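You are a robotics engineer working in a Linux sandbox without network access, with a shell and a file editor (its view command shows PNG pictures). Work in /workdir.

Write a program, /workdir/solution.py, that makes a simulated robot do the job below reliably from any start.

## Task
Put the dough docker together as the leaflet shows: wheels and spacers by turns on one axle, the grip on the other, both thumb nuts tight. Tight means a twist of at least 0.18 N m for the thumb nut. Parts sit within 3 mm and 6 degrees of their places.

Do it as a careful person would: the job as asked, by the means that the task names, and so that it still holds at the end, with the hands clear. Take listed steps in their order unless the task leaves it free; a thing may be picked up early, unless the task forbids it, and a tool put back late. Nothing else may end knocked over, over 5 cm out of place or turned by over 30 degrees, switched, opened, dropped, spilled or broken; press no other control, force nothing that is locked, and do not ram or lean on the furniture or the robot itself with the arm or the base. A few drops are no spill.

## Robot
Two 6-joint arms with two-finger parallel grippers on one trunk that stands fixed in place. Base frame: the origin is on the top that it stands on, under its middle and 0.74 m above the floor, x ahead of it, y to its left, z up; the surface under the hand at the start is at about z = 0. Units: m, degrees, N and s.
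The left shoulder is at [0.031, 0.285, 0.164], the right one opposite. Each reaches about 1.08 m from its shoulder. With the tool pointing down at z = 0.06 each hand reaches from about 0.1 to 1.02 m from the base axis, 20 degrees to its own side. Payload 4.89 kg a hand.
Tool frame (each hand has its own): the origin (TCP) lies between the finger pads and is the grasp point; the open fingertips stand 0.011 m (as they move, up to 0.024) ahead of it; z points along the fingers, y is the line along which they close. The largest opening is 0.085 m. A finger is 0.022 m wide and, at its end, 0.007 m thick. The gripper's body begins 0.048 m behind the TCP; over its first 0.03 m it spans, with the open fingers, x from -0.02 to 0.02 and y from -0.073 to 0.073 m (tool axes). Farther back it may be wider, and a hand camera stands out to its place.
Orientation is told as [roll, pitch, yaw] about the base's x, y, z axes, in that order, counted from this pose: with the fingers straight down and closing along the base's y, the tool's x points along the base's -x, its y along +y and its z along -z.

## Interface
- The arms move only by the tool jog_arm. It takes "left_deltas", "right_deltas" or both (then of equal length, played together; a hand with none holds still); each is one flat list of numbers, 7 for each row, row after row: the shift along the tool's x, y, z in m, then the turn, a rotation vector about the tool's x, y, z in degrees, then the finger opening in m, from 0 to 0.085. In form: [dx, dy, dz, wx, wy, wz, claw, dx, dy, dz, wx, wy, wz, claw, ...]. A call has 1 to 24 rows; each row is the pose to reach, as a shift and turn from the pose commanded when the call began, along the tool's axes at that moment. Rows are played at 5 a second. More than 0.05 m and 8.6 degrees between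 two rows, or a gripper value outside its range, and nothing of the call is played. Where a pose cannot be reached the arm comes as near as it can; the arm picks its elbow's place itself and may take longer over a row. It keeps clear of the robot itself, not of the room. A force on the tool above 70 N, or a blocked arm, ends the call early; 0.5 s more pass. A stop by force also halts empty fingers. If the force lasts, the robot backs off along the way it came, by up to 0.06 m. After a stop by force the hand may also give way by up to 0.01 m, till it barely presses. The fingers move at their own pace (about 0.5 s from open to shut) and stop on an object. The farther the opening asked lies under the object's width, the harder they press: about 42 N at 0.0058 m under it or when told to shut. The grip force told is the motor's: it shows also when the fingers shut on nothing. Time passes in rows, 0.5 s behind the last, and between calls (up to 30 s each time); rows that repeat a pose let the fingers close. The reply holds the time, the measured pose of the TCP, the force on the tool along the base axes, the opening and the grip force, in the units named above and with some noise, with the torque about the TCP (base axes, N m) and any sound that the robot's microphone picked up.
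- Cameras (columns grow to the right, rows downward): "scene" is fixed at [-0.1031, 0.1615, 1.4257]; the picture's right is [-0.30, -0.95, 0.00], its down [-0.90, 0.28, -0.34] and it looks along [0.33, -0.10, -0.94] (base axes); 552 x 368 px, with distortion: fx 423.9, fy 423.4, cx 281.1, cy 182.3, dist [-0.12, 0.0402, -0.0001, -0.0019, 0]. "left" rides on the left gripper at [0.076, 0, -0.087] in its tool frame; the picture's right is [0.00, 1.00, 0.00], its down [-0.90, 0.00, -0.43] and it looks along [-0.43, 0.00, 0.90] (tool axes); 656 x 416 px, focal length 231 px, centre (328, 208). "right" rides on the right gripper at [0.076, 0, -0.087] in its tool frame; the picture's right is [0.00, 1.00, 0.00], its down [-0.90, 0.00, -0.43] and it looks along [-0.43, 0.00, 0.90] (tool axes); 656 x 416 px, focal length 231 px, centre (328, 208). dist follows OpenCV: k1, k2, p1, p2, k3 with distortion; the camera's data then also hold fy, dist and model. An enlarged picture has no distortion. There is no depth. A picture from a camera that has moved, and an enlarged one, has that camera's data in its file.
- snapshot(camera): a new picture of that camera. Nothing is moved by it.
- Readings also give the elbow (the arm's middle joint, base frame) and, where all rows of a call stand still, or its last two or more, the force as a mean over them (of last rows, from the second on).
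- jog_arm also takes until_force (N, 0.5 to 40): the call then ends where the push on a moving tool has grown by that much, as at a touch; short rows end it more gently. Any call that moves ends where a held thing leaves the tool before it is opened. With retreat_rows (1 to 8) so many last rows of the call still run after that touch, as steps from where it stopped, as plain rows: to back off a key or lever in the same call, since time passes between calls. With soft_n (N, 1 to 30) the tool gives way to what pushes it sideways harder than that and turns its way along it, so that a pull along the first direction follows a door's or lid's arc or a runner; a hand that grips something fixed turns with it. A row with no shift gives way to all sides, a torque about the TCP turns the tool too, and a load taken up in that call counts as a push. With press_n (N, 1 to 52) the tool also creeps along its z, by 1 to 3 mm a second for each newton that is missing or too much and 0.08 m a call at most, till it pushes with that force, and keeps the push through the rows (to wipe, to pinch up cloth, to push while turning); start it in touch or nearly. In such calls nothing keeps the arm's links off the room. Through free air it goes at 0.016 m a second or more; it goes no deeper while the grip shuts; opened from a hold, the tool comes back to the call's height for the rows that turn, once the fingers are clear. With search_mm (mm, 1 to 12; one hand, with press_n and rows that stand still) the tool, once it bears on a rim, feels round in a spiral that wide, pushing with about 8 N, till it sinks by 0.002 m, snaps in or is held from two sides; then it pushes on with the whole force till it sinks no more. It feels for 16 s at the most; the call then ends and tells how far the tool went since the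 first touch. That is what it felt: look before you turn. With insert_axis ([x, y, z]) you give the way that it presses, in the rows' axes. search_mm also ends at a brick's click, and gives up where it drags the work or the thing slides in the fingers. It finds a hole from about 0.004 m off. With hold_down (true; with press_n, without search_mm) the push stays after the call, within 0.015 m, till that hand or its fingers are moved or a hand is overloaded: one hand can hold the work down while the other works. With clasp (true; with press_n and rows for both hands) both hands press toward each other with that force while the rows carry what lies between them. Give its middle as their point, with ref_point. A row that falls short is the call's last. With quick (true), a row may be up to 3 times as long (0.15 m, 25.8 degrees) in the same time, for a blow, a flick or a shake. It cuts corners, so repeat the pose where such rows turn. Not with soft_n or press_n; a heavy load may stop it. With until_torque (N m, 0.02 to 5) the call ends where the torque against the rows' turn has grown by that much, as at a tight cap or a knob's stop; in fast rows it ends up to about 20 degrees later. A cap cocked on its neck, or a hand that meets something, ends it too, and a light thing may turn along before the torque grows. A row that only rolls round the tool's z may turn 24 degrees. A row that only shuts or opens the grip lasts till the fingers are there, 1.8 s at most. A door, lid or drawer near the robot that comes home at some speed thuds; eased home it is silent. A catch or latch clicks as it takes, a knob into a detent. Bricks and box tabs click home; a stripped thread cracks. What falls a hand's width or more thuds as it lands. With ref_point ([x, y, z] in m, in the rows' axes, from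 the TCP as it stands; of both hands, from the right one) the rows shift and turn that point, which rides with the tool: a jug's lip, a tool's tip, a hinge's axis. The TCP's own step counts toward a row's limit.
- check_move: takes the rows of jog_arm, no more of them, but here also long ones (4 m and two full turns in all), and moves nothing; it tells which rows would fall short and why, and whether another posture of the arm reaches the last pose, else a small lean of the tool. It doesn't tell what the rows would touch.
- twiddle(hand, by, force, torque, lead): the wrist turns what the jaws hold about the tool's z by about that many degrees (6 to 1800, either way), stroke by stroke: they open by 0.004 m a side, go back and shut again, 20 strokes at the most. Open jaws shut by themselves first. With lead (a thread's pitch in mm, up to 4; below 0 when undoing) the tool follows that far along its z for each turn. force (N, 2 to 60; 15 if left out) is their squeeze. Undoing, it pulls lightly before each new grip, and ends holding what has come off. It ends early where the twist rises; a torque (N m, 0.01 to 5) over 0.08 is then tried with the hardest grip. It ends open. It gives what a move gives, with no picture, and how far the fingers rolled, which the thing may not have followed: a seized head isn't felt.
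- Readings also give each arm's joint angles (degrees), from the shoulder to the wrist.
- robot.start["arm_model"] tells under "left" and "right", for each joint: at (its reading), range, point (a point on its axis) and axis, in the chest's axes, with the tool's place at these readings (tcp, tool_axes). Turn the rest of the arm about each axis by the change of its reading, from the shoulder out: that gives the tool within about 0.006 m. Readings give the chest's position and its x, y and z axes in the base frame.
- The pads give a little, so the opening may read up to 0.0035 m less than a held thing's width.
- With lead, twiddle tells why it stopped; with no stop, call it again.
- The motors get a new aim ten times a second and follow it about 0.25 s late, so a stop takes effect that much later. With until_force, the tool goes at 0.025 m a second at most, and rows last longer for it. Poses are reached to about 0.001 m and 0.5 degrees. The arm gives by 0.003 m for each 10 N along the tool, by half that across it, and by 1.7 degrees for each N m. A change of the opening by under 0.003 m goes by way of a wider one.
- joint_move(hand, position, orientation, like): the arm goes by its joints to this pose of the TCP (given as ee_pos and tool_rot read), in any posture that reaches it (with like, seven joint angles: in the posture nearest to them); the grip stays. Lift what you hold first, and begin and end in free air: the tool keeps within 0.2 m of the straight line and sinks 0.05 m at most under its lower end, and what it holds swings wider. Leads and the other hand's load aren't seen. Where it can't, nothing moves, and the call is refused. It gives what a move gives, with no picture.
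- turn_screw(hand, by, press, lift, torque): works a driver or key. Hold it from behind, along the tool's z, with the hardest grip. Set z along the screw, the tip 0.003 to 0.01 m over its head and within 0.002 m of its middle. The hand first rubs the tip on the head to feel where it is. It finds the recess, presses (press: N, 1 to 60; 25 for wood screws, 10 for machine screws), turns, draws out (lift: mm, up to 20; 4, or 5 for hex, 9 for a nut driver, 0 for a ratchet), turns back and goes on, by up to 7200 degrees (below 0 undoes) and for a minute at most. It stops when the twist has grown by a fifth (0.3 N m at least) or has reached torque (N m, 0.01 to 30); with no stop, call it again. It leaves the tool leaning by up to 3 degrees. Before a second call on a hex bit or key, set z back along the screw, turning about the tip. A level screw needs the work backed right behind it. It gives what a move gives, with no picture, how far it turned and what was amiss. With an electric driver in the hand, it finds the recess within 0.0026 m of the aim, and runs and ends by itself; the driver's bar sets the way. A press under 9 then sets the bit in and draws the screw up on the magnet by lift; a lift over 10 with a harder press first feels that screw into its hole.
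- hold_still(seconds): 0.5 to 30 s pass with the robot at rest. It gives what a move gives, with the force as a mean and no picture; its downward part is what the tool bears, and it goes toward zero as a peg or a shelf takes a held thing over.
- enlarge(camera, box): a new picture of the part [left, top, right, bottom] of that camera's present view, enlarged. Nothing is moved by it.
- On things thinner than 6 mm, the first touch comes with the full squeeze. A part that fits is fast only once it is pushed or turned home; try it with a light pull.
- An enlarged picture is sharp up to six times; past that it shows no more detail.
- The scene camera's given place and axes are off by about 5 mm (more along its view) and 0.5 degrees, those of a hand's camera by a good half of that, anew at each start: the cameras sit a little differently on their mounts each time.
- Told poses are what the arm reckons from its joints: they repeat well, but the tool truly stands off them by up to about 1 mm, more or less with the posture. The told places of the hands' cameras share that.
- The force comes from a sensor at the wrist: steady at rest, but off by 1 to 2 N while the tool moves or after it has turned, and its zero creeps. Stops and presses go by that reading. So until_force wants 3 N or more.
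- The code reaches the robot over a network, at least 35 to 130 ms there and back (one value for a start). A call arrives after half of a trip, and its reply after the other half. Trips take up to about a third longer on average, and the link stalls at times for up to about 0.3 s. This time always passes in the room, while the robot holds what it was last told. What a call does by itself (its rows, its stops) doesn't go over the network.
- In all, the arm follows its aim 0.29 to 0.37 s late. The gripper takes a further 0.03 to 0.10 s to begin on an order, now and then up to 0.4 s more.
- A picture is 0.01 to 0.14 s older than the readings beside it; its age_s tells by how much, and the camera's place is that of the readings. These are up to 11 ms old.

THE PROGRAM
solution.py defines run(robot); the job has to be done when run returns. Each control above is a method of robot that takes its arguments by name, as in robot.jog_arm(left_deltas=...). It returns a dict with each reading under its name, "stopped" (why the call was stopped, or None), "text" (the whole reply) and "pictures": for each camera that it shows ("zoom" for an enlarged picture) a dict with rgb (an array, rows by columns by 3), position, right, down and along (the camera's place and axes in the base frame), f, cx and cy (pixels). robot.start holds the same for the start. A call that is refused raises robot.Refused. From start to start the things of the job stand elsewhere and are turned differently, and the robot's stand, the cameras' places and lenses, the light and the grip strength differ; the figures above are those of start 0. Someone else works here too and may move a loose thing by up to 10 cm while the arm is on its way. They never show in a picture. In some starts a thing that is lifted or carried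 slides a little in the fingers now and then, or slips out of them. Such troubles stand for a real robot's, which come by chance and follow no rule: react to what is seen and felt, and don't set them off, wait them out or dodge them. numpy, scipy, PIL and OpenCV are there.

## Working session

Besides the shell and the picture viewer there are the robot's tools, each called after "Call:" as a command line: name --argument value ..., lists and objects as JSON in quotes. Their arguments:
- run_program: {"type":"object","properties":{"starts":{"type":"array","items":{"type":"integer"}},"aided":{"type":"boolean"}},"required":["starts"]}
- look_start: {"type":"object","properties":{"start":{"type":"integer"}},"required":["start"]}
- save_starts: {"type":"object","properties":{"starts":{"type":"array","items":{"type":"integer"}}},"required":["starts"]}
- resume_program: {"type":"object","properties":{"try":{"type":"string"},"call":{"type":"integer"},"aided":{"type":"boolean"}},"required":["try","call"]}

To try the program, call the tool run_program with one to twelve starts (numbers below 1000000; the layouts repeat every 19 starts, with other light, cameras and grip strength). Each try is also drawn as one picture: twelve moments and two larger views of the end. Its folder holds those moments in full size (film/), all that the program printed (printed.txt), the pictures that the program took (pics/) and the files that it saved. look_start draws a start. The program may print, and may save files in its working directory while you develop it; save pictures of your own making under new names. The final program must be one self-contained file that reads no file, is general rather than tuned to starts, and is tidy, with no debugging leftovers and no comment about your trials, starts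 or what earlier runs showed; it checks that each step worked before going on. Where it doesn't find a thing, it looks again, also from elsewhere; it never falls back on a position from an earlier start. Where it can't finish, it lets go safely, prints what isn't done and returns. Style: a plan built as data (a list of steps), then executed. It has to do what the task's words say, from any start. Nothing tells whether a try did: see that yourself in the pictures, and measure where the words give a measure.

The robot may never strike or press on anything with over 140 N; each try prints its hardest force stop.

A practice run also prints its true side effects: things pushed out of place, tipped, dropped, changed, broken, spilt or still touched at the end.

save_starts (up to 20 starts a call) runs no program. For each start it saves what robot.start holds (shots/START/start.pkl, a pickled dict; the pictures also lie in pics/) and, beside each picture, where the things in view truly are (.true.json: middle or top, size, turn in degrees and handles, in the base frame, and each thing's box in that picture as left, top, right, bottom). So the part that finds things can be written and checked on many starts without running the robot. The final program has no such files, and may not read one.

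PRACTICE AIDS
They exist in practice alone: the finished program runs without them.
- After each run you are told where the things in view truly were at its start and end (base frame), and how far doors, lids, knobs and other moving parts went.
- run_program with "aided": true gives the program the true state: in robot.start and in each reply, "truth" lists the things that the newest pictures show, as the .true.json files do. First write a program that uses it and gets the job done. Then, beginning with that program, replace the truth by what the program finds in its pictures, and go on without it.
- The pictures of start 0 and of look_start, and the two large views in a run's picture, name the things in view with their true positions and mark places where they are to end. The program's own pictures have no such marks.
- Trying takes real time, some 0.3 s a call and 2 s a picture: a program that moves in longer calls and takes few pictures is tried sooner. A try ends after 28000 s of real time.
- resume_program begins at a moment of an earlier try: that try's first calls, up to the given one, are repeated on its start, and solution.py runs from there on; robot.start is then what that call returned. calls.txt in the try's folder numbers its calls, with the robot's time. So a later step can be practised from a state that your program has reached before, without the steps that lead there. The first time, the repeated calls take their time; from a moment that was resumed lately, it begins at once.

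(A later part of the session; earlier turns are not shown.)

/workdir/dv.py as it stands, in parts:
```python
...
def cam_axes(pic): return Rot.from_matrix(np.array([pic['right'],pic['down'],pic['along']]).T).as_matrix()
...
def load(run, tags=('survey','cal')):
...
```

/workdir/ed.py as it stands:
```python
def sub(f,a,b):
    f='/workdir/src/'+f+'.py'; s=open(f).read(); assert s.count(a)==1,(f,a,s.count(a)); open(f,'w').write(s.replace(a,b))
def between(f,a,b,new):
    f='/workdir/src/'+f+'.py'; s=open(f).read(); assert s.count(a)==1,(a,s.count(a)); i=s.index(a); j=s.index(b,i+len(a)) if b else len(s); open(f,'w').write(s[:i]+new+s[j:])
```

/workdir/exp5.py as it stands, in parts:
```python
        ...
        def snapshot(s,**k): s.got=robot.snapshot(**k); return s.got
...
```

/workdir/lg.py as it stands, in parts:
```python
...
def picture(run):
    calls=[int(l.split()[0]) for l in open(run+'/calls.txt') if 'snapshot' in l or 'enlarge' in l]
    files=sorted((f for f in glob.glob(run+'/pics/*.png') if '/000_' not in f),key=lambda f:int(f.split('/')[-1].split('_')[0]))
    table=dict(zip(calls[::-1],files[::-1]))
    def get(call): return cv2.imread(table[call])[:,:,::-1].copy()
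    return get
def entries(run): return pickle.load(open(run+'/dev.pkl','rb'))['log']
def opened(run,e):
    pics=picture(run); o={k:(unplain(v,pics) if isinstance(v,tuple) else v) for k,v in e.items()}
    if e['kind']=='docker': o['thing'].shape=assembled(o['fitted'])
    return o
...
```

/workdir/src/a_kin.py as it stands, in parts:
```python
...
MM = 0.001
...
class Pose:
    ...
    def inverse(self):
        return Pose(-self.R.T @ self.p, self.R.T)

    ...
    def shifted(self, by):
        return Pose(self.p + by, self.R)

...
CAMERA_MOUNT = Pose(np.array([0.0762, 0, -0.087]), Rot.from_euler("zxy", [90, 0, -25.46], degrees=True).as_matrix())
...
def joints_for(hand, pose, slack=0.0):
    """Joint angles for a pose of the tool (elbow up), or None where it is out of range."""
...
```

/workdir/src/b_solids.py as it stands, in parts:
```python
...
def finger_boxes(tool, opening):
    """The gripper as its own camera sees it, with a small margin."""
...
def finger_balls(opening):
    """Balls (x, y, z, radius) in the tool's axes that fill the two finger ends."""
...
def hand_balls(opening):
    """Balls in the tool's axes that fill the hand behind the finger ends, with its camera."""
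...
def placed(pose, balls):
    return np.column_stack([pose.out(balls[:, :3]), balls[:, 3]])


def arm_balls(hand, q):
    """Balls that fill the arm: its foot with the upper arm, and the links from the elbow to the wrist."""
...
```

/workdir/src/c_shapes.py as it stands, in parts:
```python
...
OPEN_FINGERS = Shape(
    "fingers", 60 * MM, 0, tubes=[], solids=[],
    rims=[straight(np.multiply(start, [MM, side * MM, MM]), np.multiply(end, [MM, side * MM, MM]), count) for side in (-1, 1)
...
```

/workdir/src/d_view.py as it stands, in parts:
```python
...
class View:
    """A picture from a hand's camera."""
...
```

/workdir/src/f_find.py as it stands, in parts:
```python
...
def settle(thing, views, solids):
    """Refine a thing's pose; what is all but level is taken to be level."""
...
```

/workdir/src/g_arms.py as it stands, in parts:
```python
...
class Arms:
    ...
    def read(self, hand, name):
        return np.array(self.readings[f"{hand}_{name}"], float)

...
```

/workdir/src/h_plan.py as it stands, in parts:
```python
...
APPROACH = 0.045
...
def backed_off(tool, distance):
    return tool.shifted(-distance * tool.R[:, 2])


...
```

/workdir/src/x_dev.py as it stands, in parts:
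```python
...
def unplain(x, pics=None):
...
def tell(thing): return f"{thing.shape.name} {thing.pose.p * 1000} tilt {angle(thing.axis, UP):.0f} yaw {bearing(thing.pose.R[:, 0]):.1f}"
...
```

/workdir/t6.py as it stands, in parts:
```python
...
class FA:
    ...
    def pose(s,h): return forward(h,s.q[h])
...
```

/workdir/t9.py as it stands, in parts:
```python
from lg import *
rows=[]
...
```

View /workdir/tmp/m1.png

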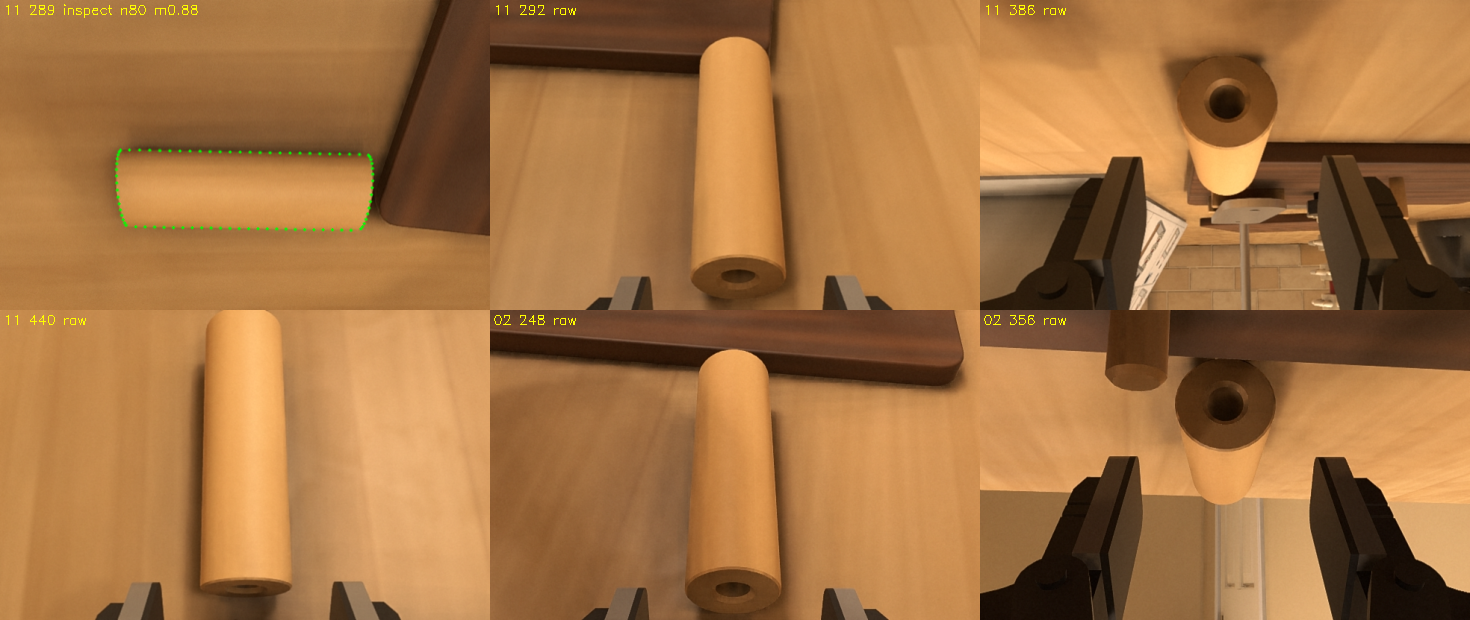

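```bash
cd /workdir && cat > t13.py <<'EOF'
from dv import *
for run,call,short in [(111,292,[-4.4,-15.2,7.9]),(111,386,[-.2,-1.6,2.1]),(111,440,None),(102,248,[0,-3.4,2.2]),(102,302,[1.4,-2.6,2.1]),(102,356,[2,6.4,6]),(102,410,None),(95,314,[-2.5,-10.9,6]),(95,408,[-.8,-2.5,2.8]),(95,502,None)]:
    f=glob.glob(f'runs/019_start{run}/pics/{call:03d}_*.json')
    if not f: print(run,call,'nofile'); continue
    pic=json.load(open(f[0])); T=Pose(np.array(pic['position']),cam_axes(pic))@CAMERA_MOUNT.inverse()
    G=backed_off(T,-APPROACH); S=G.shifted(np.array(short or [0,0,0])/1000)
    hb=placed(S,hand_balls(.044)); fb=placed(S,finger_balls(.044)); q=joints_for('right',S); near,far=arm_balls('right',q)
    k=np.argmin(hb[:,2]-hb[:,3])
    print(run,call,'stop' if short else 'ok  ',S.p*1000,'z',S.R[:,2],'x',S.R[:,0],f'hand low {(hb[k,2]-hb[k,3])*1000:.1f}',hand_balls(.044)[k,:3]*1000,f'finger {(fb[:,2]-fb[:,3]).min()*1000:.1f} arm {(far[:,2]-far[:,3]).min()*1000:.0f}',q.round())
EOF
python3 t13.py; ls runs/019_start111/pics | sed -n 1,400p | grep -E "^(28|29)" | tr '\n' ' '
```

```text
111 292 nofile
111 386 stop [209.31 115.32 178.83] z [-0.13  0.08 -0.99] x [-0.87  0.47  0.15] hand low 186.8 [  0.   -36.   -24.38] finger 155.8 arm 370 [ 56.  10. 104. 114.  81.  85.]
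111 440 ok   [364.68 204.77 193.91] z [-0.03  0.06 -1.  ] x [-0.42  0.9   0.07] hand low 202.2 [  0.   -36.   -24.38] finger 171.7 arm 384 [ 52.  27.  79. 108.  87. 117.]
102 248 nofile
102 302 nofile
102 356 nofile
102 410 nofile
95 314 nofile
95 408 nofile
95 502 nofile
284_left.json 284_left.png 285_zoom.json 285_zoom.png 288_zoom.json 288_zoom.png 291_zoom.json 291_zoom.png 
```

```bash
cd /workdir && python3 - <<'EOF'
s=open('lg.py').read()
s=s.replace("    return get\n","    get.table=table\n    return get\n")
open('lg.py','w').write(s)
s=open('t13.py').read()
s=s.replace("from dv import *","from lg import *").replace("f=glob.glob(f'runs/019_start{run}/pics/{call:03d}_*.json')","f=[picture(f'runs/019_start{run}').table.get(call,'')[:-3]+'json']").replace("if not f:","if len(f[0])<6:")
open('t13.py','w').write(s)
EOF
python3 t13.py
```

```text
111 292 stop [ 426.32 -307.4    31.98] z [ 0.02  0.86 -0.5 ] x [0.02 0.5  0.86] hand low 26.9 [-38.   0. -95.] finger 11.8 arm 106 [-36.  14. 140. 110.  45.  37.]
111 386 stop [ 430.28 -293.06   28.22] z [ 0.01  0.72 -0.69] x [-0.03 -0.69 -0.72] hand low 17.7 [  82.   -8. -102.] finger 5.5 arm 148 [ -29.    9.  142.  126.   50. -126.]
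111 440 ok   [ 434.69 -195.72   27.01] z [-0.02 -0.7  -0.71] x [-0.02 -0.71  0.7 ] hand low 28.3 [  0.    36.   -24.38] finger 4.3 arm 151 [ 32.  26. 113. 111. 126. -47.]
102 248 stop [ 342.01 -424.64   25.44] z [-0.15  0.85 -0.5 ] x [-0.08  0.49  0.87] hand low 20.0 [-38.   0. -95.] finger 5.5 arm 98 [-54.  15. 136.  94.  68.  14.]
102 302 stop [ 343.29 -421.08   27.55] z [-0.12  0.7  -0.71] x [ 0.11 -0.7  -0.71] hand low 19.5 [  82.   -8. -102.] finger 4.9 arm 150 [ -51.    4.  141.  105.   69. -158.]
102 356 stop [ 328.23 -320.07   32.12] z [ 0.11 -0.7  -0.71] x [-0.11  0.7  -0.71] hand low 24.0 [  82.   -8. -102.] finger 9.5 arm 155 [ 26.   9. 145. 138. 133. 114.]
102 410 ok   [ 326.04 -326.71   26.84] z [ 0.12 -0.7  -0.71] x [ 0.12 -0.7   0.71] hand low 27.9 [  0.   -36.   -24.38] finger 4.1 arm 150 [ 26.  10. 146. 141. 133. -68.]
95 314 stop [ 322.43 -408.03   29.81] z [ 0.01  0.86 -0.51] x [0.01 0.51 0.86] hand low 25.2 [-38.   0. -95.] finger 9.7 arm 104 [-62.   8. 145.  97.  65.  16.]
95 408 stop [ 324.09 -397.26   28.6 ] z [ 0.02  0.7  -0.71] x [-0.02 -0.71 -0.7 ] hand low 21.2 [  82.   -8. -102.] finger 5.9 arm 152 [ -56.   -4.  150.  107.   66. -153.]
95 502 ok   [ 327.02 -300.75   26.87] z [-0.02 -0.71 -0.71] x [-0.01 -0.71  0.71] hand low 27.9 [  0.   -36.   -24.38] finger 4.1 arm 150 [ 27.  12. 138. 124. 128. -52.]
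```

```bash
cd /workdir && grep -h "took right lean [1-9]\|felt something" runs/014*/printed.txt | head; cp solution.py tmp/sol_019.py; cat > solution.py <<'EOF'
import numpy as np
def run(robot):
    def show(tag, r):
        print(tag, r['right_ee_pos'], r['right_tool_rot'], r['right_ft_force'], r['right_ft_torque'], r.get('right_mean force'), r['right_opening'], r['stopped'])
    show('start', robot.hold_still(seconds=0.5))
    show('near', robot.jog_arm(right_deltas=[0, 0, 0.023, 0, 0, 0, 0.044] * 2))
    rows = [x for k in (1, 2, 3, 4, 5, 5) for x in (0, 0, 0.0044 * k, 0, 0, 0, 0.044)]
    r = robot.jog_arm(right_deltas=rows, until_force=6); show('feel', r)
    robot.snapshot(camera='right'); robot.snapshot(camera='scene')
    for k in range(8):
        r = robot.jog_arm(right_deltas=[0, 0, 0.0015, 0, 0, 0, 0.044] * 3); show('step', r)
        if np.linalg.norm(r['right_ft_force']) > 15: break
    robot.snapshot(camera='right')
EOF
```

```text
   [309 446s] took right lean 75 from vertical 22 opening 21.3 grip 34.4
   [68 115s] took right lean 30 from vertical 30 opening 21.7 grip 43.9
   [193 286s] took right lean 30 from vertical 30 opening 21.3 grip 43.5
   [68 108s] took right lean 15 from vertical 15 opening 21.6 grip 31.7
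   [267 409s] took right lean 31 from vertical 30 opening 22.1 grip 32.4
   [332 493s] took right lean 15 from vertical 15 opening 21.2 grip 31.1
   [394 569s] took right lean 30 from vertical 61 opening 29.7 grip 32.4
   [321 444s] took right lean 30 from vertical 61 opening 29.6 grip 31.3
```

Call:
resume_program --try "019_start102" --call 248 --aided true

```text
start 102: the program ran to its end; ended at 365 s after 13 calls; force stops 0; side effects: none; picture: runs/020_start102/film.png
truly, at the start (base frame, m): docker frame middle [0.198, 0.032, 0.063], turned 59.0 degrees; spiked wheel middle [0.207, 0.247, 0.02], turned -120.0 degrees; spacer middle [0.07, -0.03, 0.007], turned -22.0 degrees; spiked wheel middle [0.158, 0.159, 0.016], turned -99.0 degrees; spacer middle [0.07, -0.186, 0.007], turned -124.0 degrees; spiked wheel middle [0.385, 0.281, 0.02], turned -151.0 degrees; spacer middle [0.133, -0.212, 0.007], turned -128.0 degrees; spiked wheel middle [0.337, 0.162, 0.02], turned -110.0 degrees; wooden grip middle [0.334, -0.372, 0.014], turned -171.0 degrees; side plate middle [0.382, -0.179, 0.027], turned -87.0 degrees; thumb nut middle [0.261, -0.138, 0.02], turned -73.0 degrees; thumb nut middle [0.251, -0.195, 0.02], turned 41.0 degrees; dough docker leaflet middle [0.555, 0.03, 0.133], turned -90.0 degrees; drying board middle [0.302, 0.243, 0.006], turned -97.0 degrees
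truly, at the end (base frame, m): docker frame middle [0.198, 0.032, 0.063], turned 59.0 degrees; spiked wheel middle [0.174, -0.009, 0.042], turned -121.0 degrees; spiked wheel middle [0.174, -0.01, 0.1], turned -122.0 degrees; spiked wheel middle [0.174, -0.009, 0.071], turned 179.0 degrees; spiked wheel middle [0.173, -0.009, 0.013], turned -121.0 degrees; wooden grip middle [0.334, -0.372, 0.014], turned -171.0 degrees; side plate middle [0.382, -0.179, 0.027], turned -87.0 degrees; thumb nut middle [0.261, -0.138, 0.02], turned -73.0 degrees; thumb nut middle [0.251, -0.195, 0.02], turned 41.0 degrees; drying board middle [0.298, -0.198, 0.019], turned -87.0 degrees; drying board middle [0.302, 0.243, 0.006], turned -97.0 degrees; rack foot middle [0.595, 0.45, 0.013], turned -90.0 degrees
start [0.3492, -0.4593, 0.0447] [0.1, 60.1, -80.3] [0.7, 1.8, 0.5] [-0.2, -0.02, 0.17] [0.98, 1.8, 0.37] 0.0445 None
near [0.3461, -0.4402, 0.0329] [0.1, 60.1, -80.2] [1.0, 1.5, 0.2] [-0.15, -0.02, 0.2] None 0.0445 None
feel [0.3424, -0.4208, 0.0219] [0.1, 60.1, -80.2] [-1.0, -0.7, -0.3] [0.09, -0.04, -0.14] None 0.0445 None
step [0.3421, -0.4196, 0.0219] [0.1, 60.1, -80.2] [-0.7, -0.4, -0.4] [0.08, -0.03, -0.11] [-0.63, -0.39, -0.46] 0.0445 None
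step [0.3423, -0.4185, 0.0207] [0.1, 60.1, -80.2] [-1.1, -1.0, -1.1] [0.21, -0.05, -0.16] [-0.76, -0.74, -0.86] 0.0445 None
step [0.3424, -0.4181, 0.0203] [0.0, 60.1, -80.3] [-1.0, -2.4, 2.1] [0.15, -0.04, -0.14] [-0.79, -2.24, 1.93] 0.0445 None
step [0.3423, -0.4172, 0.0205] [0.0, 60.1, -80.3] [-0.7, -3.2, 3.6] [0.12, -0.01, -0.08] [-0.82, -3.12, 3.61] 0.0448 None
step [0.3421, -0.4172, 0.0205] [0.1, 60.1, -80.3] [1.6, -4.6, 7.4] [0.12, 0.01, -0.04] [1.39, -4.55, 7.42] 0.0451 None
step [0.3421, -0.4148, 0.0205] [0.0, 60.0, -80.5] [0.7, -1.3, 9.8] [0.15, -0.01, 0.0] [0.18, -3.49, 10.15] 0.0431 None
step [0.3421, -0.4148, 0.0205] [0.0, 59.9, -80.5] [1.3, -5.9, 16.0] [0.16, 0.02, 0.03] [0.81, -5.47, 15.3] 0.0431 None
```

```bash
cd /workdir && cp tmp/sol_019.py solution.py; cat src/d_view.py | sed -n 1,155p; cat >> lg.py <<'EOF'
def view_at(run,call,like):
    f=picture(run).table[call]; pic=json.load(open(f[:-3]+'json')); pic['rgb']=cv2.imread(f)[:,:,::-1].copy()
    j0=json.load(open(picture(run).table[like.call][:-3]+'json')); off=like.tool.p-(Pose(np.array(j0['position']),cam_axes(j0))@CAMERA_MOUNT.inverse()).p
    return View(pic,(Pose(np.array(pic['position']),cam_axes(pic))@CAMERA_MOUNT.inverse()).shifted(off),like.mount,like.opening)
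EOF
cat > t14.py <<'EOF'
from lg import *
for run,c0,c1,op in [(102,245,248,.044),(102,299,302,.044),(102,353,356,.044),(102,407,410,.044),(111,289,292,.044),(95,311,314,.044)]:
    run=f'runs/019_start{run}'; e=opened(run,[e for e in entries(run) if e['call']==c0][0]); v=view_at(run,c1,e['views'][0]); v.opening=op; v.screens=finger_boxes(v.tool,op)
    part=e['thing']; found=settle(part,e['views']+[v],e['solids']); D=part.pose.inverse()@found.pose
    print(run,c1,D.p*1000,Rot.from_matrix(D.R).as_rotvec(degrees=True))
EOF
python3 t14.py
```

```text
# ---------------------------------------------------------------- pictures, and fitting a thing's edges to them

def lookup(image, pixels):
    """The image's values at an array of pixel places."""
    rows = pixels.reshape(len(pixels), -1, 2).astype(np.float32)
    values = cv2.remap(image, rows, None, cv2.INTER_LINEAR, borderMode=cv2.BORDER_CONSTANT)
    return values.reshape(pixels.shape[:-1] + image.shape[2:])


def slopes(shades, blur=1.0):
    """The slope of each colour channel along the columns and along the rows."""
    smooth = cv2.GaussianBlur(shades, (0, 0), blur)
    return [cv2.Sobel(smooth, cv2.CV_32F, *order, scale=1 / 8) for order in ((1, 0), (0, 1))]


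def edge_field(du, dv, floor):
    """Per pixel, the doubled angle of the edge's normal as a vector, near 1 long on a clear edge."""
    uu, vv, uv = (du * du).sum(-1), (dv * dv).sum(-1), (du * dv).sum(-1)
    return np.stack([uu - vv, 2 * uv], axis=-1) / (uu + vv + floor ** 2)[..., None]


def doubled(normals):
    return np.stack([normals[:, 0] ** 2 - normals[:, 1] ** 2, 2 * normals[:, 0] * normals[:, 1]], axis=-1)


class View:
    """A picture from a hand's camera."""

    def __init__(self, picture, tool, mount, opening):
        self.rgb, self.focus = picture["rgb"], picture["f"]
        self.centre = np.array([picture["cx"], picture["cy"]]) - 0.5
        self.tool, self.mount, self.opening, self.screens = tool, mount, opening, finger_boxes(tool, opening)
        self.shades = np.log(self.rgb.astype(np.float32) + 20)
        self.shades -= 0.6 * self.shades.mean(axis=2, keepdims=True)  # colour tells more than brightness
        self.du, self.dv = slopes(self.shades)
        self.floor = 2.5 * float(np.median(np.sqrt((self.du ** 2 + self.dv ** 2).sum(-1)))) + 0.001
        self.field = edge_field(self.du, self.dv, self.floor)

    @property
    def camera(self):
        return self.tool @ self.mount

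    def at_hand(self):
        """The same picture, told in the tool's axes."""
        view = copy.copy(self)
        view.tool, view.screens = ORIGIN, finger_boxes(ORIGIN, self.opening)
        return view

    def project(self, points):
        local = self.camera.into(points)
        return self.centre + self.focus * local[..., :2] / np.maximum(local[..., 2:], 1e-3)

    def rays(self, pixels):
        return unit(np.column_stack([(pixels - self.centre) / self.focus, np.ones(len(pixels))]) @ self.camera.R.T)

    def grain(self, point):
        """The size of a pixel at a point."""
        return max(self.camera.into(point)[2], 0.02) / self.focus

    def sees(self, points, solids=()):
        pixels = self.project(points)
        seen = np.all((pixels > 2) & (pixels < np.array(self.rgb.shape[1::-1]) - 3), axis=-1)
        seen[seen] = ~hidden(points[seen], self.camera.p, [*self.screens, *solids])
        return seen

    def outline(self, thing, solids=()):
        """Places, pixels and pixel normals of a thing's edges, as far as they are in sight."""
        places, tangents = thing.edges(self.camera.p)
        seen = self.sees(places, solids)
        pixels = self.project(places[seen])
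        along = unit(self.project(places[seen] + 1e-4 * tangents[seen]) - pixels)
        return places[seen], pixels, along[:, ::-1] * [1, -1]

    def nearest_edges(self, pixels, normals, reach):
        """How far along each normal the likeliest edge lies, in pixels, and how clear it is."""
        steps = np.linspace(-reach, reach, 2 * int(np.ceil(reach)) + 3)
        probes = pixels[:, None] + steps[:, None] * normals[:, None]
        du, dv = lookup(self.du, probes), lookup(self.dv, probes)
        nu, nv = normals.T[:, :, None, None]
        across, along = np.linalg.norm(du * nu + dv * nv, axis=-1), np.linalg.norm(du * nv - dv * nu, axis=-1)
        before, middle, after = across[:, :-2], across[:, 1:-1], across[:, 2:]
        clear = np.maximum(across - 1.5 * along, 0)[:, 1:-1] * ((middle >= before) & (middle > after))
        offsets = steps[1:-1] + (steps[1] - steps[0]) * (before - after) / np.minimum(2 * (before + after - 2 * middle), -1e-9)
        best = (np.arange(len(pixels)), np.argmax(np.sqrt(clear) * np.exp(-(steps[1:-1] / reach) ** 2), axis=1))
        return np.clip(offsets[best], -reach, reach), clear[best] ** 2 / (clear[best] ** 2 + self.floor ** 2)


def nudged(pose, change):
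    """A pose after a shift and a turn about its own origin (radians), both in the base's axes."""
    return Pose(pose.p + change[:3], Rot.from_rotvec(change[3:]).as_matrix() @ pose.R)


def refine(thing, views, solids, leeway, reaches=(2, 1.5, 1, 0.7, 0.5, 0.5)):
    """Draw a thing onto the edges near it. leeway: how far it may shift (m) and turn (degrees) along x, y and z."""
    stiffness = np.diag(1 / np.r_[leeway[:3], np.radians(leeway[3:])] ** 2)
    change = np.zeros(6)
    for reach in reaches:
        now = Thing(thing.shape, nudged(thing.pose, change))
        normal, pull = stiffness.copy(), -stiffness @ change
        for view in views:
            places, pixels, normals = view.outline(now, solids)
            if len(places) < 8:
                continue
            grain, camera = view.grain(now.pose.p), view.camera
            span = max(reach * MM / grain, 1.5 + reach / 2)
            offsets, clear = view.nearest_edges(pixels, normals, span)
            local = camera.into(places)
            slope = np.column_stack([normals, -(normals * local[:, :2]).sum(1) / local[:, 2]])
            slope = (slope * view.focus / local[:, 2:]) @ camera.R.T
            rows = np.hstack([slope, np.cross(places - now.pose.p, slope)])
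            weights = 0.2 * clear / (1 + (offsets / (0.5 * span)) ** 2) / (0.3 ** 2 + (0.15 * MM / grain) ** 2)
            normal += rows.T @ (rows * weights[:, None])
            pull += rows.T @ (offsets * weights)
        change = change + np.linalg.solve(normal, pull)
    return Thing(thing.shape, nudged(thing.pose, change))


def match(thing, views, solids):
    """The share of a thing's edges that the pictures bear out."""
    found = []
    for view in views:
        _, pixels, normals = view.outline(thing, solids)
        if len(pixels):
            allowed = max(0.4 * MM / view.grain(thing.pose.p), 0.8)
            offsets, clear = view.nearest_edges(pixels, normals, 1.5 * allowed + 0.5)
            found.extend(clear * (np.abs(offsets) < allowed))
    return sum(found) / max(len(found), 30)


def shortlist(guesses, shifts, views, solids, blur, keep):
    """The few best of the guessed poses, which share one place, each at the best of the given shifts."""
    place = guesses[0].pose.p
    scores, counts = np.zeros((len(guesses), len(shifts))), np.zeros(len(guesses))
    for view in views:
        spread = max(blur / view.grain(place), 0.6)
        field = cv2.GaussianBlur(view.field, (0, 0), spread)
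        moves = np.clip((view.project(place + shifts) - view.project(place)) / (2 * spread), -40, 40)
        low, high = np.floor(moves.min(axis=0)), np.ceil(moves.max(axis=0))
        offsets = 2 * spread * np.stack(np.meshgrid(*map(np.arange, low, high + 1)), axis=-1)
        for k, guess in enumerate(guesses):
            _, pixels, normals = view.outline(guess, solids)
            thin = slice(None, None, len(pixels) // 80 + 1)
            if len(pixels):
                found = lookup(field, pixels[thin] + offsets[:, :, None])
                scores[k] += lookup(np.tensordot(found, doubled(normals[thin]).astype(np.float32)), moves - low)
                counts[k] += len(pixels[thin])
    order = np.argsort(-scores.max(axis=1) / np.maximum(counts, 20))[:keep]
    return [Thing(guesses[k].shape, guesses[k].pose.shifted(shifts[scores[k].argmax()])) for k in order]


def grid(step, *spans):
    """All shifts up to the spans along x, y and z."""
    return np.stack(np.meshgrid(*[step * np.arange(-round(span / step), round(span / step) + 1) for span in spans]), axis=-1).reshape(-1, 3)
runs/019_start102 248 [ 0.24  0.14 -0.19] [  0.24  -0.3  -10.15]
runs/019_start102 302 [ 0.31  0.12 -0.05] [ 0.08 -0.31  9.49]
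runs/019_start102 356 [ 0.2  -0.02  0.03] [ 0.13  0.1  20.88]
runs/019_start102 410 [0.04 0.02 0.06] [ 0.02 -0.05  6.97]
runs/019_start111 292 [ 0.1   0.06 -0.11] [  0.09  -0.23 -23.65]
runs/019_start95 314 [ 0.33  0.09 -0.02] [  0.37  -0.16 -17.58]
```

```bash
cd /workdir && python3 - <<'EOF'
from ed import *
sub('d_view','''    change = np.zeros(6)
    for reach in reaches:''','''    if not thing.shape.period:  # pictures tell nothing of a round thing's turn about its axis
        stiffness[3:, 3:] += 1e7 * np.outer(thing.axis, thing.axis)
    change = np.zeros(6)
    for reach in reaches:''')
sub('c_shapes','"fingers", 60 * MM, 0, tubes=[], solids=[],','"fingers", 60 * MM, 0, period=360, tubes=[], solids=[],')
EOF
python3 t14.py; echo; grep -A400 "done, screw on: nut, wheel" runs/019_start95/log.txt | grep -v "\] roll" | cut -c1-200; echo; grep -B14 -A12 "no way to set" runs/019_start101/log.txt | cut -c1-200 | grep -v "docker [12]"; echo; grep -B6 -A8 "no way to set" runs/019_start97/log.txt | cut -c1-200
```

```text
runs/019_start102 248 [ 0.25  0.14 -0.19] [ 0.18 -0.32 -0.  ]
runs/019_start102 302 [ 0.27  0.11 -0.05] [ 0.13 -0.32  0.  ]
runs/019_start102 356 [ 0.15 -0.03  0.04] [0.09 0.15 0.  ]
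runs/019_start102 410 [0.05 0.03 0.05] [ 0.05 -0.06 -0.  ]
runs/019_start111 292 [ 0.13  0.06 -0.11] [-0.   -0.35 -0.  ]
runs/019_start95 314 [ 0.33  0.09 -0.02] [ 0.37 -0.3  -0.  ]

[651 1056s] >>> done, screw on: nut, wheel axle, 114 mm up
[658 1062s] >>> screw on: nut, grip axle, 114 mm up: the nut is not where it was
[700 1112s] stock True do(250,28,0) nu(382,-98,20)
[707 1142s] inspect right nut [382.  -98.   20.4] tilt 0 yaw 20.9 m 0.98 err [-0.  -0.   0.4] ttilt 0
[715 1155s] took right lean 0 from vertical 0 opening 26.0 grip 31.8
[718 1158s] docker 1 [250.   27.8   0.3] yaw -100.3 n 233 m 0.68 err [-0.  -0.2 -0.2] ttilt 0
[721 1161s] in hand shift [-0.6 -0.4  0.1] turn [ 0.6  0.8 -0. ] m 0.96
[722 1161s] docker 2 [249.   28.   -0.1] yaw -100.4 n 268 m 0.51 err [-1.  -0.  -0.6] ttilt 0
[725 1167s] felt down to 122.1 short [0.4 0.  9.1] F [ 0.7 -0.1 -0.7] touch
[726 1185s] SEARCH to 118.7 [240.1 -18.1 126.7] F [ 0.6 -4.2  5.5] {'stopped': None, 'clock': 1185.3, "right joints allow a turn about the tool's z of": [130.0, -220.0], 'the right tool went since the
[729 1189s] >>> screw on: nut, grip axle, 114 mm up: the frame is not where it was
[769 1238s] stock True do(239,29,1) nu(233,37,9)
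[778 1270s] >>> screw on: nut, grip axle, 114 mm up: the nut is not where it was
[816 1312s] stock True do(239,29,0) nu(227,28,-3)
[825 1349s] inspect left nut [219.8  25.6  -9.1] tilt 95 yaw -170.7 m 0.46 err [ -18.2  -52.4 -131.1] ttilt 0
[825 1349s] >>> screw on: nut, grip axle, 114 mm up: no way to grasp the nut
[833 1360s] >>> screw on: nut, grip axle, 114 mm up: the nut is not where it was
[871 1403s] stock False do(239,29,1) nu(236,45,13)
[911 1466s] stock False do(239,29,1)
[914 1492s] docker 1 [238.9  29.5   0.1] yaw -89.3 n 299 m 0.64 err [-0.1 -0.5 -0.4] ttilt 0
[914 1492s] on axle [-0.   0.6  4.5] tilt 1.6 m 0.88
[923 1511s] team right 216 -112 hold [241.1  85.   46.6] v 60 open 58.4 F [ 0.2 -0.2  0.2]
[928 1519s] docker 1 [238.9  29.5   0.7] yaw -89.4 n 273 m 0.73 err [-0.1 -0.5  0.2] ttilt 0
[928 1519s] on axle [-0.5 -0.1  4. ] tilt 1.3 m 0.88
[1000 1651s] WRUNG False 0.38
[1009 1664s] WRUNG True 0.34
[1012 1667s] docker 1 [239.6  29.2   0.4] yaw -90.0 n 275 m 0.71 err [ 0.6 -0.8 -0.1] ttilt 0
[1012 1667s] on axle [-0.5 -0.  -1.9] tilt 1.1 m 0.87
[1018 1679s] >>> done, screw on: nut, grip axle, 114 mm up
[1022 1687s] >>> end after 11 steps; sim 1687 cpu 493 real 3694

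[145 223s] >>> done, slide on: spacer, wheel axle, 50 mm up
[154 234s] inspect left wheel [411.8 330.4  20.9] tilt 0 yaw 12.7 m 0.84 err [-0.2 -0.6  0.9] ttilt 0
[162 245s] took left lean 0 from vertical 0 opening 57.3 grip 39.3
[168 251s] in hand shift [-0.4  0.7  0.3] turn [0.  0.1 0.2] m 0.59
[172 260s] felt down to 63.6 short [0.1 0.  1.6] F [-0.1 -0.5 -0.1] touch
[175 262s] on axle [ 0.1 -0.1 -0.2] tilt 0.4 m 0.55
[175 262s] >>> done, slide on: wheel, wheel axle, 63 mm up
[184 273s] inspect right spacer [ 208.4 -260.5   10.5] tilt 89 yaw -82.8 m 0.88 err [0.4 0.5 0.5] ttilt 90
[192 283s] took right lean 75 from vertical 14 opening 22.1 grip 40.0
[196 288s] felt down to 12.8 short [0.2 0.3 0.7] F [-0.4  0.6 -0.4] 
[197 290s] felt down to 3.7 short [ 0.3 -0.4  1.6] F [ 0.3 -0.2  0.3] touch
[199 292s] >>> slide on: spacer, wheel axle, 79 mm up: no way to set the spacer on
[208 300s] inspect right spacer [ 208.5 -261.    10.9] tilt 89 yaw 48.9 m 0.86 err [-0.5 -0.   0.9] ttilt 90
[216 311s] took right lean 75 from vertical 14 opening 21.6 grip 39.9
[220 315s] felt down to 12.8 short [ 0.8 -0.1  0.2] F [ 0.3 -0.2  0.5] 
[221 317s] felt down to 3.9 short [-0.3  0.5  1.3] F [ 0.4 -0.4  0.1] touch
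[223 320s] >>> slide on: spacer, wheel axle, 79 mm up: no way to set the spacer on
[232 328s] inspect right spacer [ 209.  -260.3   10.3] tilt 89 yaw -18.6 m 0.87 err [-0.   0.7  0.3] ttilt 90
[240 338s] took right lean 75 from vertical 14 opening 21.6 grip 39.2
[246 347s] in hand shift [ 0.1 -0.1 -0.6] turn [ 0.  -0.5 -0.2] m 0.91
[251 357s] felt down to 91.6 short [-0.2  0.3 -0.2] F [ 0.3  0.  -0.1] 
[256 363s] on axle [-0.  -0.1 -0.2] tilt 0.8 m 0.87
[256 363s] >>> done, slide on: spacer, wheel axle, 79 mm up
[265 374s] inspect left wheel [288.9 367.4  15.4] tilt 25 yaw 0.8 m 0.77 err [-0.1 -0.6  0.4] ttilt 25
[266 374s] CHECK left hand would fall short: row 3, 4, 6 (row 3: the arm would meet the robot's body; short by 0.004 m and 5.0 degrees; no clear posture reaches the last pose from here; it does with t
[274 388s] took left lean 0 from vertical 25 opening 57.3 grip 39.5

[345 556s] on axle [ 0.3 -0.3 -0.2] tilt 1.5 m 0.80
[345 556s] >>> done, slide on: side plate, axles, 109 mm up
[352 566s] inspect right nut [ 304.  -155.9   20.3] tilt 0 yaw 3.9 m 0.96 err [0.  0.1 0.3] ttilt 0
[360 580s] took right lean 30 from vertical 30 opening 25.9 grip 44.5
[364 585s] felt down to 20.9 short [-0.2 -0.6 -0. ] F [-1.   0.2  0.2] 
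[365 588s] felt down to 12.6 short [ 0.5 -0.5  1.7] F [ 0.2 -0.7  0.3] touch
[367 591s] >>> screw on: nut, wheel axle, 114 mm up: no way to set the nut on
[378 608s] inspect left nut [355.4   5.3   9.3] tilt 0 yaw 8.8 m 0.92 err [0.4 0.3 1.3] ttilt 0
[386 624s] took left lean 0 from vertical 0 opening 25.9 grip 45.1
[389 628s] docker 1 [ 99.6 120.3   0.4] yaw -92.0 n 178 m 0.71 err [ 0.6  0.3 -0.1] ttilt 0
[392 631s] in hand shift [-0.3 -0.3  0.3] turn [ 0.2  0.9 -0.1] m 0.92
[393 631s] docker 2 [ 99.  120.6   0.8] yaw -91.9 n 252 m 0.54 err [0.  0.6 0.3] ttilt 0
[396 640s] felt down to 120.2 short [ 0.1 -0.5  7.2] F [ 0.8 -0.5  0.8] touch
[399 643s] docker 1 [100.1 120.1  -0.2] yaw -91.9 n 246 m 0.53 err [ 0.1  0.1 -0.7] ttilt 0
[399 643s] on axle [-0.1  0.1  5.2] tilt 0.8 m 0.92
```

```bash
cd /workdir && for s in 95 96 97 100 104 106 111; do echo == $s; grep -B3 -A2 "SEARCH" runs/019_start$s/log.txt | sed -e "s/{'stopped': None.*first touch/ went/" -e "s/{'stopped': 'stopped in row 2.*first touch/ SANK/" | cut -c1-150; done; python3 lg.py 019_95:655,658,722,729,778,825
```

```text
== 95
[721 1161s] in hand shift [-0.6 -0.4  0.1] turn [ 0.6  0.8 -0. ] m 0.96
[722 1161s] docker 2 [249.   28.   -0.1] yaw -100.4 n 268 m 0.51 err [-1.  -0.  -0.6] ttilt 0
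[725 1167s] felt down to 122.1 short [0.4 0.  9.1] F [ 0.7 -0.1 -0.7] touch
[726 1185s] SEARCH to 118.7 [240.1 -18.1 126.7] F [ 0.6 -4.2  5.5]  went': [-0.001, 0.0012, -0.0002]}
[729 1189s] >>> screw on: nut, grip axle, 114 mm up: the frame is not where it was
[769 1238s] stock True do(239,29,1) nu(233,37,9)
== 96
[136 198s] docker 2 [216.9  54.4   0.6] yaw 164.2 n 239 m 0.75 err [-0.1  0.4  0.1] ttilt 0
[139 204s] felt down to 107.4 short [ 0.5  0.5 53.7] F [-0.5 -0.2  0.4] touch
[140 212s] STOP stopped in row 2 (right hand): it sank and bears again, or is held from two sides; the commanded pose is now the measured one
[140 212s] SEARCH to 51.1 [263.9  41.9  57.6] F [-0.8 -0.1  0.3]  SANK': [0.0006, 0.0001, -0.0562], 'stopped in row 2 (right hand)': 'it sank and bear
[143 214s] docker 1 [217.8  55.    0.9] yaw 165.2 n 190 m 0.79 err [0.8 1.  0.4] ttilt 0
[143 214s] on axle [ 0.2 -0.1 -0.4] tilt 0.3 m 0.83
--
[233 330s] in hand shift [ 0.3 -0.1  0.3] turn [0.1 0.2 0.1] m 0.79
[234 330s] docker 2 [217.5  54.1   0.7] yaw 164.8 n 94 m 0.73 err [0.5 0.1 0.2] ttilt 0
[237 337s] felt down to 107.8 short [ 0.2 -0.2 16.8] F [-0.4  0.1 -0.2] touch
[238 356s] SEARCH to 91.9 [265.   40.9  99.9] F [-1.5  2.3  7.6]  went': [0.001, -0.0004, -0.0001]}
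[243 361s] docker 1 [216.7  47.6  -0.6] yaw 171.0 n 169 m 0.49 err [-0.3 -0.4 -1.1] ttilt 0
[243 361s] on axle [0.8 0.4 2.2] tilt 0.4 m 0.65
--
[295 465s] in hand shift [ 0.3 -0.7 -0.5] turn [-0.1 -0.1  0.2] m 0.78
[296 465s] docker 2 [218.   47.6   1.2] yaw 172.2 n 16 m 0.26 err [-0.  -0.4  0.7] ttilt 0
[299 475s] felt down to 110.7 short [-0.2  0.3  2.7] F [ 0.3 -0.1  0.6] touch
[300 492s] SEARCH to 110.3 [216.2  46.9 112.8] F [ 0.8 -1.1  3.8]  went': [-0.0018, -0.0008, -0.0002]}
[303 496s] docker 1 [218.   47.6   1.2] yaw 172.2 n 43 m 0.28 err [1.  0.6 0.7] ttilt 0
[303 496s] on axle [-1.2 -0.6 -0.3] tilt 0.2 m 0.74
== 97
[174 269s] in hand shift [-0.1 -0.5 -0.2] turn [ 0.3 -0.1 -0.1] m 0.72
[175 269s] docker 2 [ 96.1 121.9   0.7] yaw -94.3 n 279 m 0.72 err [ 0.1 -0.1  0.2] ttilt 0
[178 275s] felt down to 108.1 short [ 0.2  0.  46.1] F [-0.4  0.4 -0.2] touch
[179 297s] SEARCH to 63.4 [ 99.8 168.3  71.4] F [2.8 0.5 5.6]  went': [-0.0005, -0.0009, 0.0]}
[182 300s] docker 1 [ 98.4 120.5   1.1] yaw -91.9 n 156 m 0.75 err [0.4 0.5 0.6] ttilt 0
[182 300s] on axle [ 0.  -0.2 -0.6] tilt 0.5 m 0.65
== 100
[315 435s] in hand shift [-0.3  0.2  0.4] turn [-0.5  0.8  0. ] m 0.95
[316 435s] docker 2 [316.   39.1  -0.3] yaw -66.2 n 225 m 0.72 err [-0.   0.1 -0.8] ttilt 0
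[319 441s] felt down to 122.3 short [-0.1  0.2  9.3] F [-0.8 -0.3  0.5] touch
[320 458s] SEARCH to 118.3 [295.4  84.  126.3] F [-2.1  0.   6.6]  went': [-0.0012, 0.0008, -0.0039]}
[323 475s] docker 1 [319.   41.4   0.5] yaw -62.2 n 219 m 0.52 err [-0.  -0.6 -0. ] ttilt 0
[323 475s] on axle [-0.6 -0.4  5.4] tilt 1.9 m 0.83
== 104
[310 439s] in hand shift [-0.6  0.1  0.5] turn [0.1 1.2 0.2] m 0.97
[311 439s] docker 2 [157.5  60.3   0.8] yaw -13.4 n 135 m 0.63 err [-0.5  0.3  0.3] ttilt 0
[314 445s] felt down to 123.2 short [-0.3  0.3 10.2] F [-0.9 -0.2 -0.1] touch
[315 462s] SEARCH to 118.9 [110.   71.7 126.9] F [ 1.7 -2.8  6.7]  went': [-0.0007, -0.0003, -0.004]}
[318 465s] docker 1 [157.2  58.2   1.1] yaw -16.1 n 138 m 0.71 err [-0.8  0.2  0.6] ttilt 0
[318 465s] on axle [-0.6 -0.3  3.3] tilt 0.5 m 0.69
== 106
[458 711s] in hand shift [-0.4  0.2  0.4] turn [ 0.1  0.7 -0.1] m 0.86
[459 711s] docker 2 [260.1  36.5   1.1] yaw 168.7 n 177 m 0.71 err [-0.9  0.5  0.6] ttilt 0
[462 718s] felt down to 124.2 short [-0.1  0.6 11.2] F [-0.1  0.2  0.1] touch
[463 735s] SEARCH to 120.0 [211.9  47.8 128. ] F [ 0.  -1.9  6.7]  went': [-0.0011, 0.0012, -0.0003]}
[466 739s] docker 1 [257.5  35.4   1.2] yaw 166.2 n 177 m 0.81 err [-0.5  0.4  0.7] ttilt 0
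[466 739s] on axle [0.8 0.2 5.3] tilt 1.0 m 0.93
== 111
[240 341s] docker 2 [375.5 113.5   0.4] yaw 1.0 n 185 m 0.63 err [ 0.5  0.5 -0.1] ttilt 0
[243 347s] felt down to 107.6 short [ 0.   0.5 29.6] F [-0.3 -0.5  0.4] touch
[244 352s] STOP stopped in row 2 (right hand): it sank and bears again, or is held from two sides; the commanded pose is now the measured one
[244 352s] SEARCH to 78.5 [327.5 112.9  85. ] F [-0.6  0.1  1. ]  SANK': [-0.0001, -0.0004, -0.0286], 'stopped in row 2 (right hand)': 'it sank and be
[247 355s] docker 1 [375.  114.1   1.6] yaw 0.7 n 162 m 0.69 err [-0.   1.1  1.1] ttilt 0
[247 355s] on axle [ 0.3 -0.2 -1.3] tilt 0.8 m 0.82
```

View /workdir/tmp/m1.png

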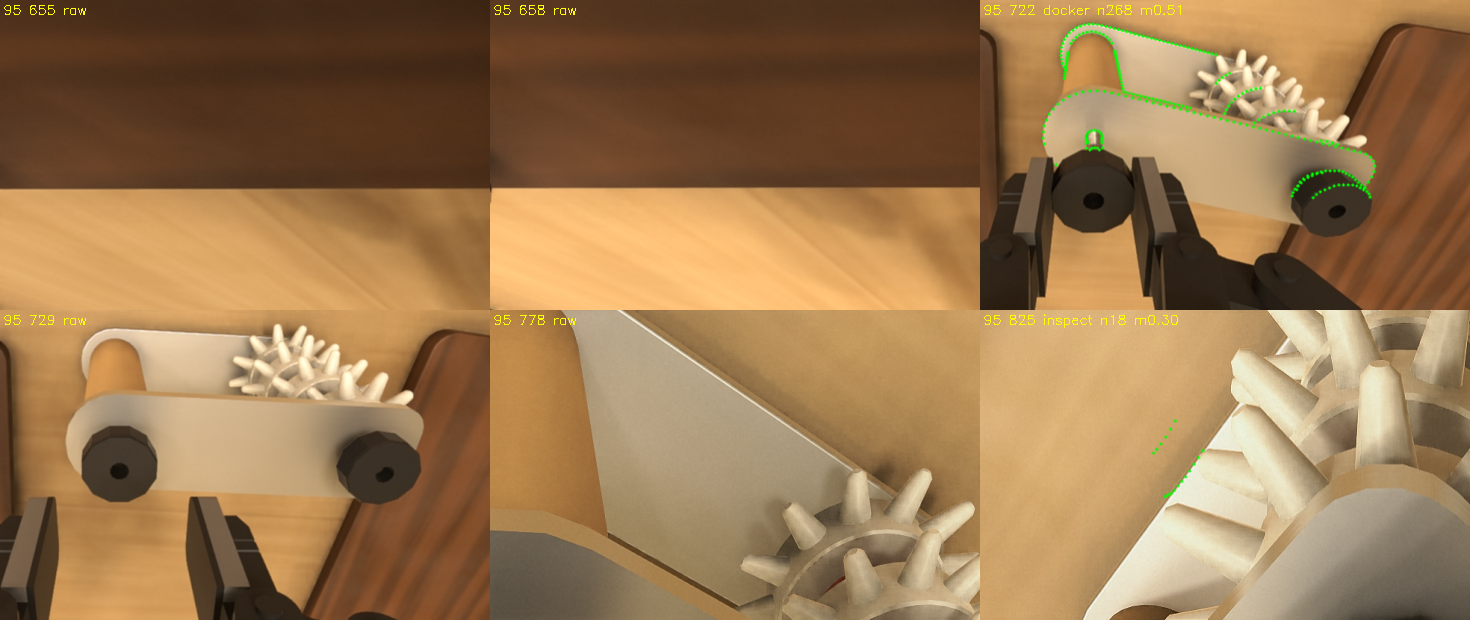

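```bash
cd /workdir && sed -n 645,660p runs/019_start95/calls.txt | tr '\n' ';'; echo; cat > t15.py <<'EOF'
from lg import *
run='runs/019_start95'; T=picture(run).table
for c in (654,655,658,703,704,707):
    if c in T:
        pic=json.load(open(T[c][:-3]+'json')); print(c,T[c],np.array(pic['position'])*1000,pic['along'],pic['f'],pic['cx'],pic['cy'])
st=pickle.load(open(run+'/dev.pkl','rb'))['states']
for k in (8,9,10): print(k,[tell(t) for t in unplain(st[k]['loose'])])
EOF
python3 t15.py; grep "stock\|inspect.*nut" runs/019_start95/log.txt | cut -c1-250
```

```text
645 1047.0 s jog_arm;646 1048.9 s jog_arm;647 1049.1 s enlarge;648 1050.0 s check_move;649 1053.7 s jog_arm;650 1054.9 s jog_arm;651 1056.4 s jog_arm;652 1057.5 s check_move;653 1059.2 s jog_arm;654 1059.5 s snapshot;655 1059.8 s enlarge;656 1060.9 s check_move;657 1061.9 s jog_arm;658 1062.2 s enlarge;659 1063.7 s jog_arm;660 1066.0 s jog_arm;
654 runs/019_start95/pics/704_right.png [ 241.8 -162.6   79.7] [-0.0028, 0.9419, -0.3358] 231.3 328.0 208.0
655 runs/019_start95/pics/705_zoom.png [ 241.8 -162.7   79.7] [-0.0027, 0.9419, -0.3358] 593.9 842.3 467.4
658 runs/019_start95/pics/708_zoom.png [ 242.5 -163.8   80.9] [-0.0022, 0.9419, -0.3358] 609.0 863.6 471.3
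703 runs/019_start95/pics/754_right.png [381.4 -97.7 246.7] [0.4129, -0.1123, -0.9038] 231.3 328.0 208.0
704 runs/019_start95/pics/755_zoom.png [381.4 -97.8 246.7] [0.413, -0.1122, -0.9038] 1145.4 315.6 767.6
707 runs/019_start95/pics/759_zoom.png [292.9 -74.  226.9] [0.746, -0.1985, -0.6357] 1145.4 315.6 807.2
8 ['side plate [ 439.25 -165.23   28.9 ] tilt 0 yaw -90.0', 'nut [ 388.57 -145.02   20.63] tilt 0 yaw 12.0', 'nut [381.58 -97.97  20.83] tilt 0 yaw 18.3']
9 ['nut [ 388.57 -145.02   20.63] tilt 0 yaw 12.0', 'nut [381.58 -97.97  20.83] tilt 0 yaw 18.3']
10 ['nut [381.58 -97.97  20.83] tilt 0 yaw 18.3']
[19 17s] stock True fr(250,28,0) gr(326,-348,15) si(439,-165,28) wh(293,357,21) wh(346,177,22) wh(390,347,21) wh(211,171,21) sp(300,-148,19) sp(178,-149,7) sp(146,-92,7) nu(389,-145,20) nu(381,-98,21)
[210 273s] stock True do(250,27,0) gr(326,-349,13) si(440,-165,27) wh(346,177,21) wh(263,300,21) sp(179,-149,7) nu(389,-145,19) nu(382,-98,18)
[358 494s] stock False do(250,28,1) gr(326,-347,16) si(440,-165,27) nu(389,-145,20) nu(382,-98,20)
[398 574s] stock False do(250,28,1) gr(326,-349,13) si(440,-165,28) nu(389,-145,20) nu(382,-98,20)
[452 675s] stock False do(250,28,1) gr(326,-348,15) si(439,-165,28) nu(389,-145,21) nu(382,-98,21)
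[492 750s] stock False do(250,28,1) gr(326,-348,15) si(439,-165,29) nu(389,-145,21) nu(382,-98,21)
[558 878s] inspect right nut [ 388.6 -144.9   20.3] tilt 0 yaw 12.3 m 0.91 err [-0.4  0.1  0.3] ttilt 0
[700 1112s] stock True do(250,28,0) nu(382,-98,20)
[707 1142s] inspect right nut [382.  -98.   20.4] tilt 0 yaw 20.9 m 0.98 err [-0.  -0.   0.4] ttilt 0
[769 1238s] stock True do(239,29,1) nu(233,37,9)
[816 1312s] stock True do(239,29,0) nu(227,28,-3)
[825 1349s] inspect left nut [219.8  25.6  -9.1] tilt 95 yaw -170.7 m 0.46 err [ -18.2  -52.4 -131.1] ttilt 0
[871 1403s] stock False do(239,29,1) nu(236,45,13)
[911 1466s] stock False do(239,29,1)
```

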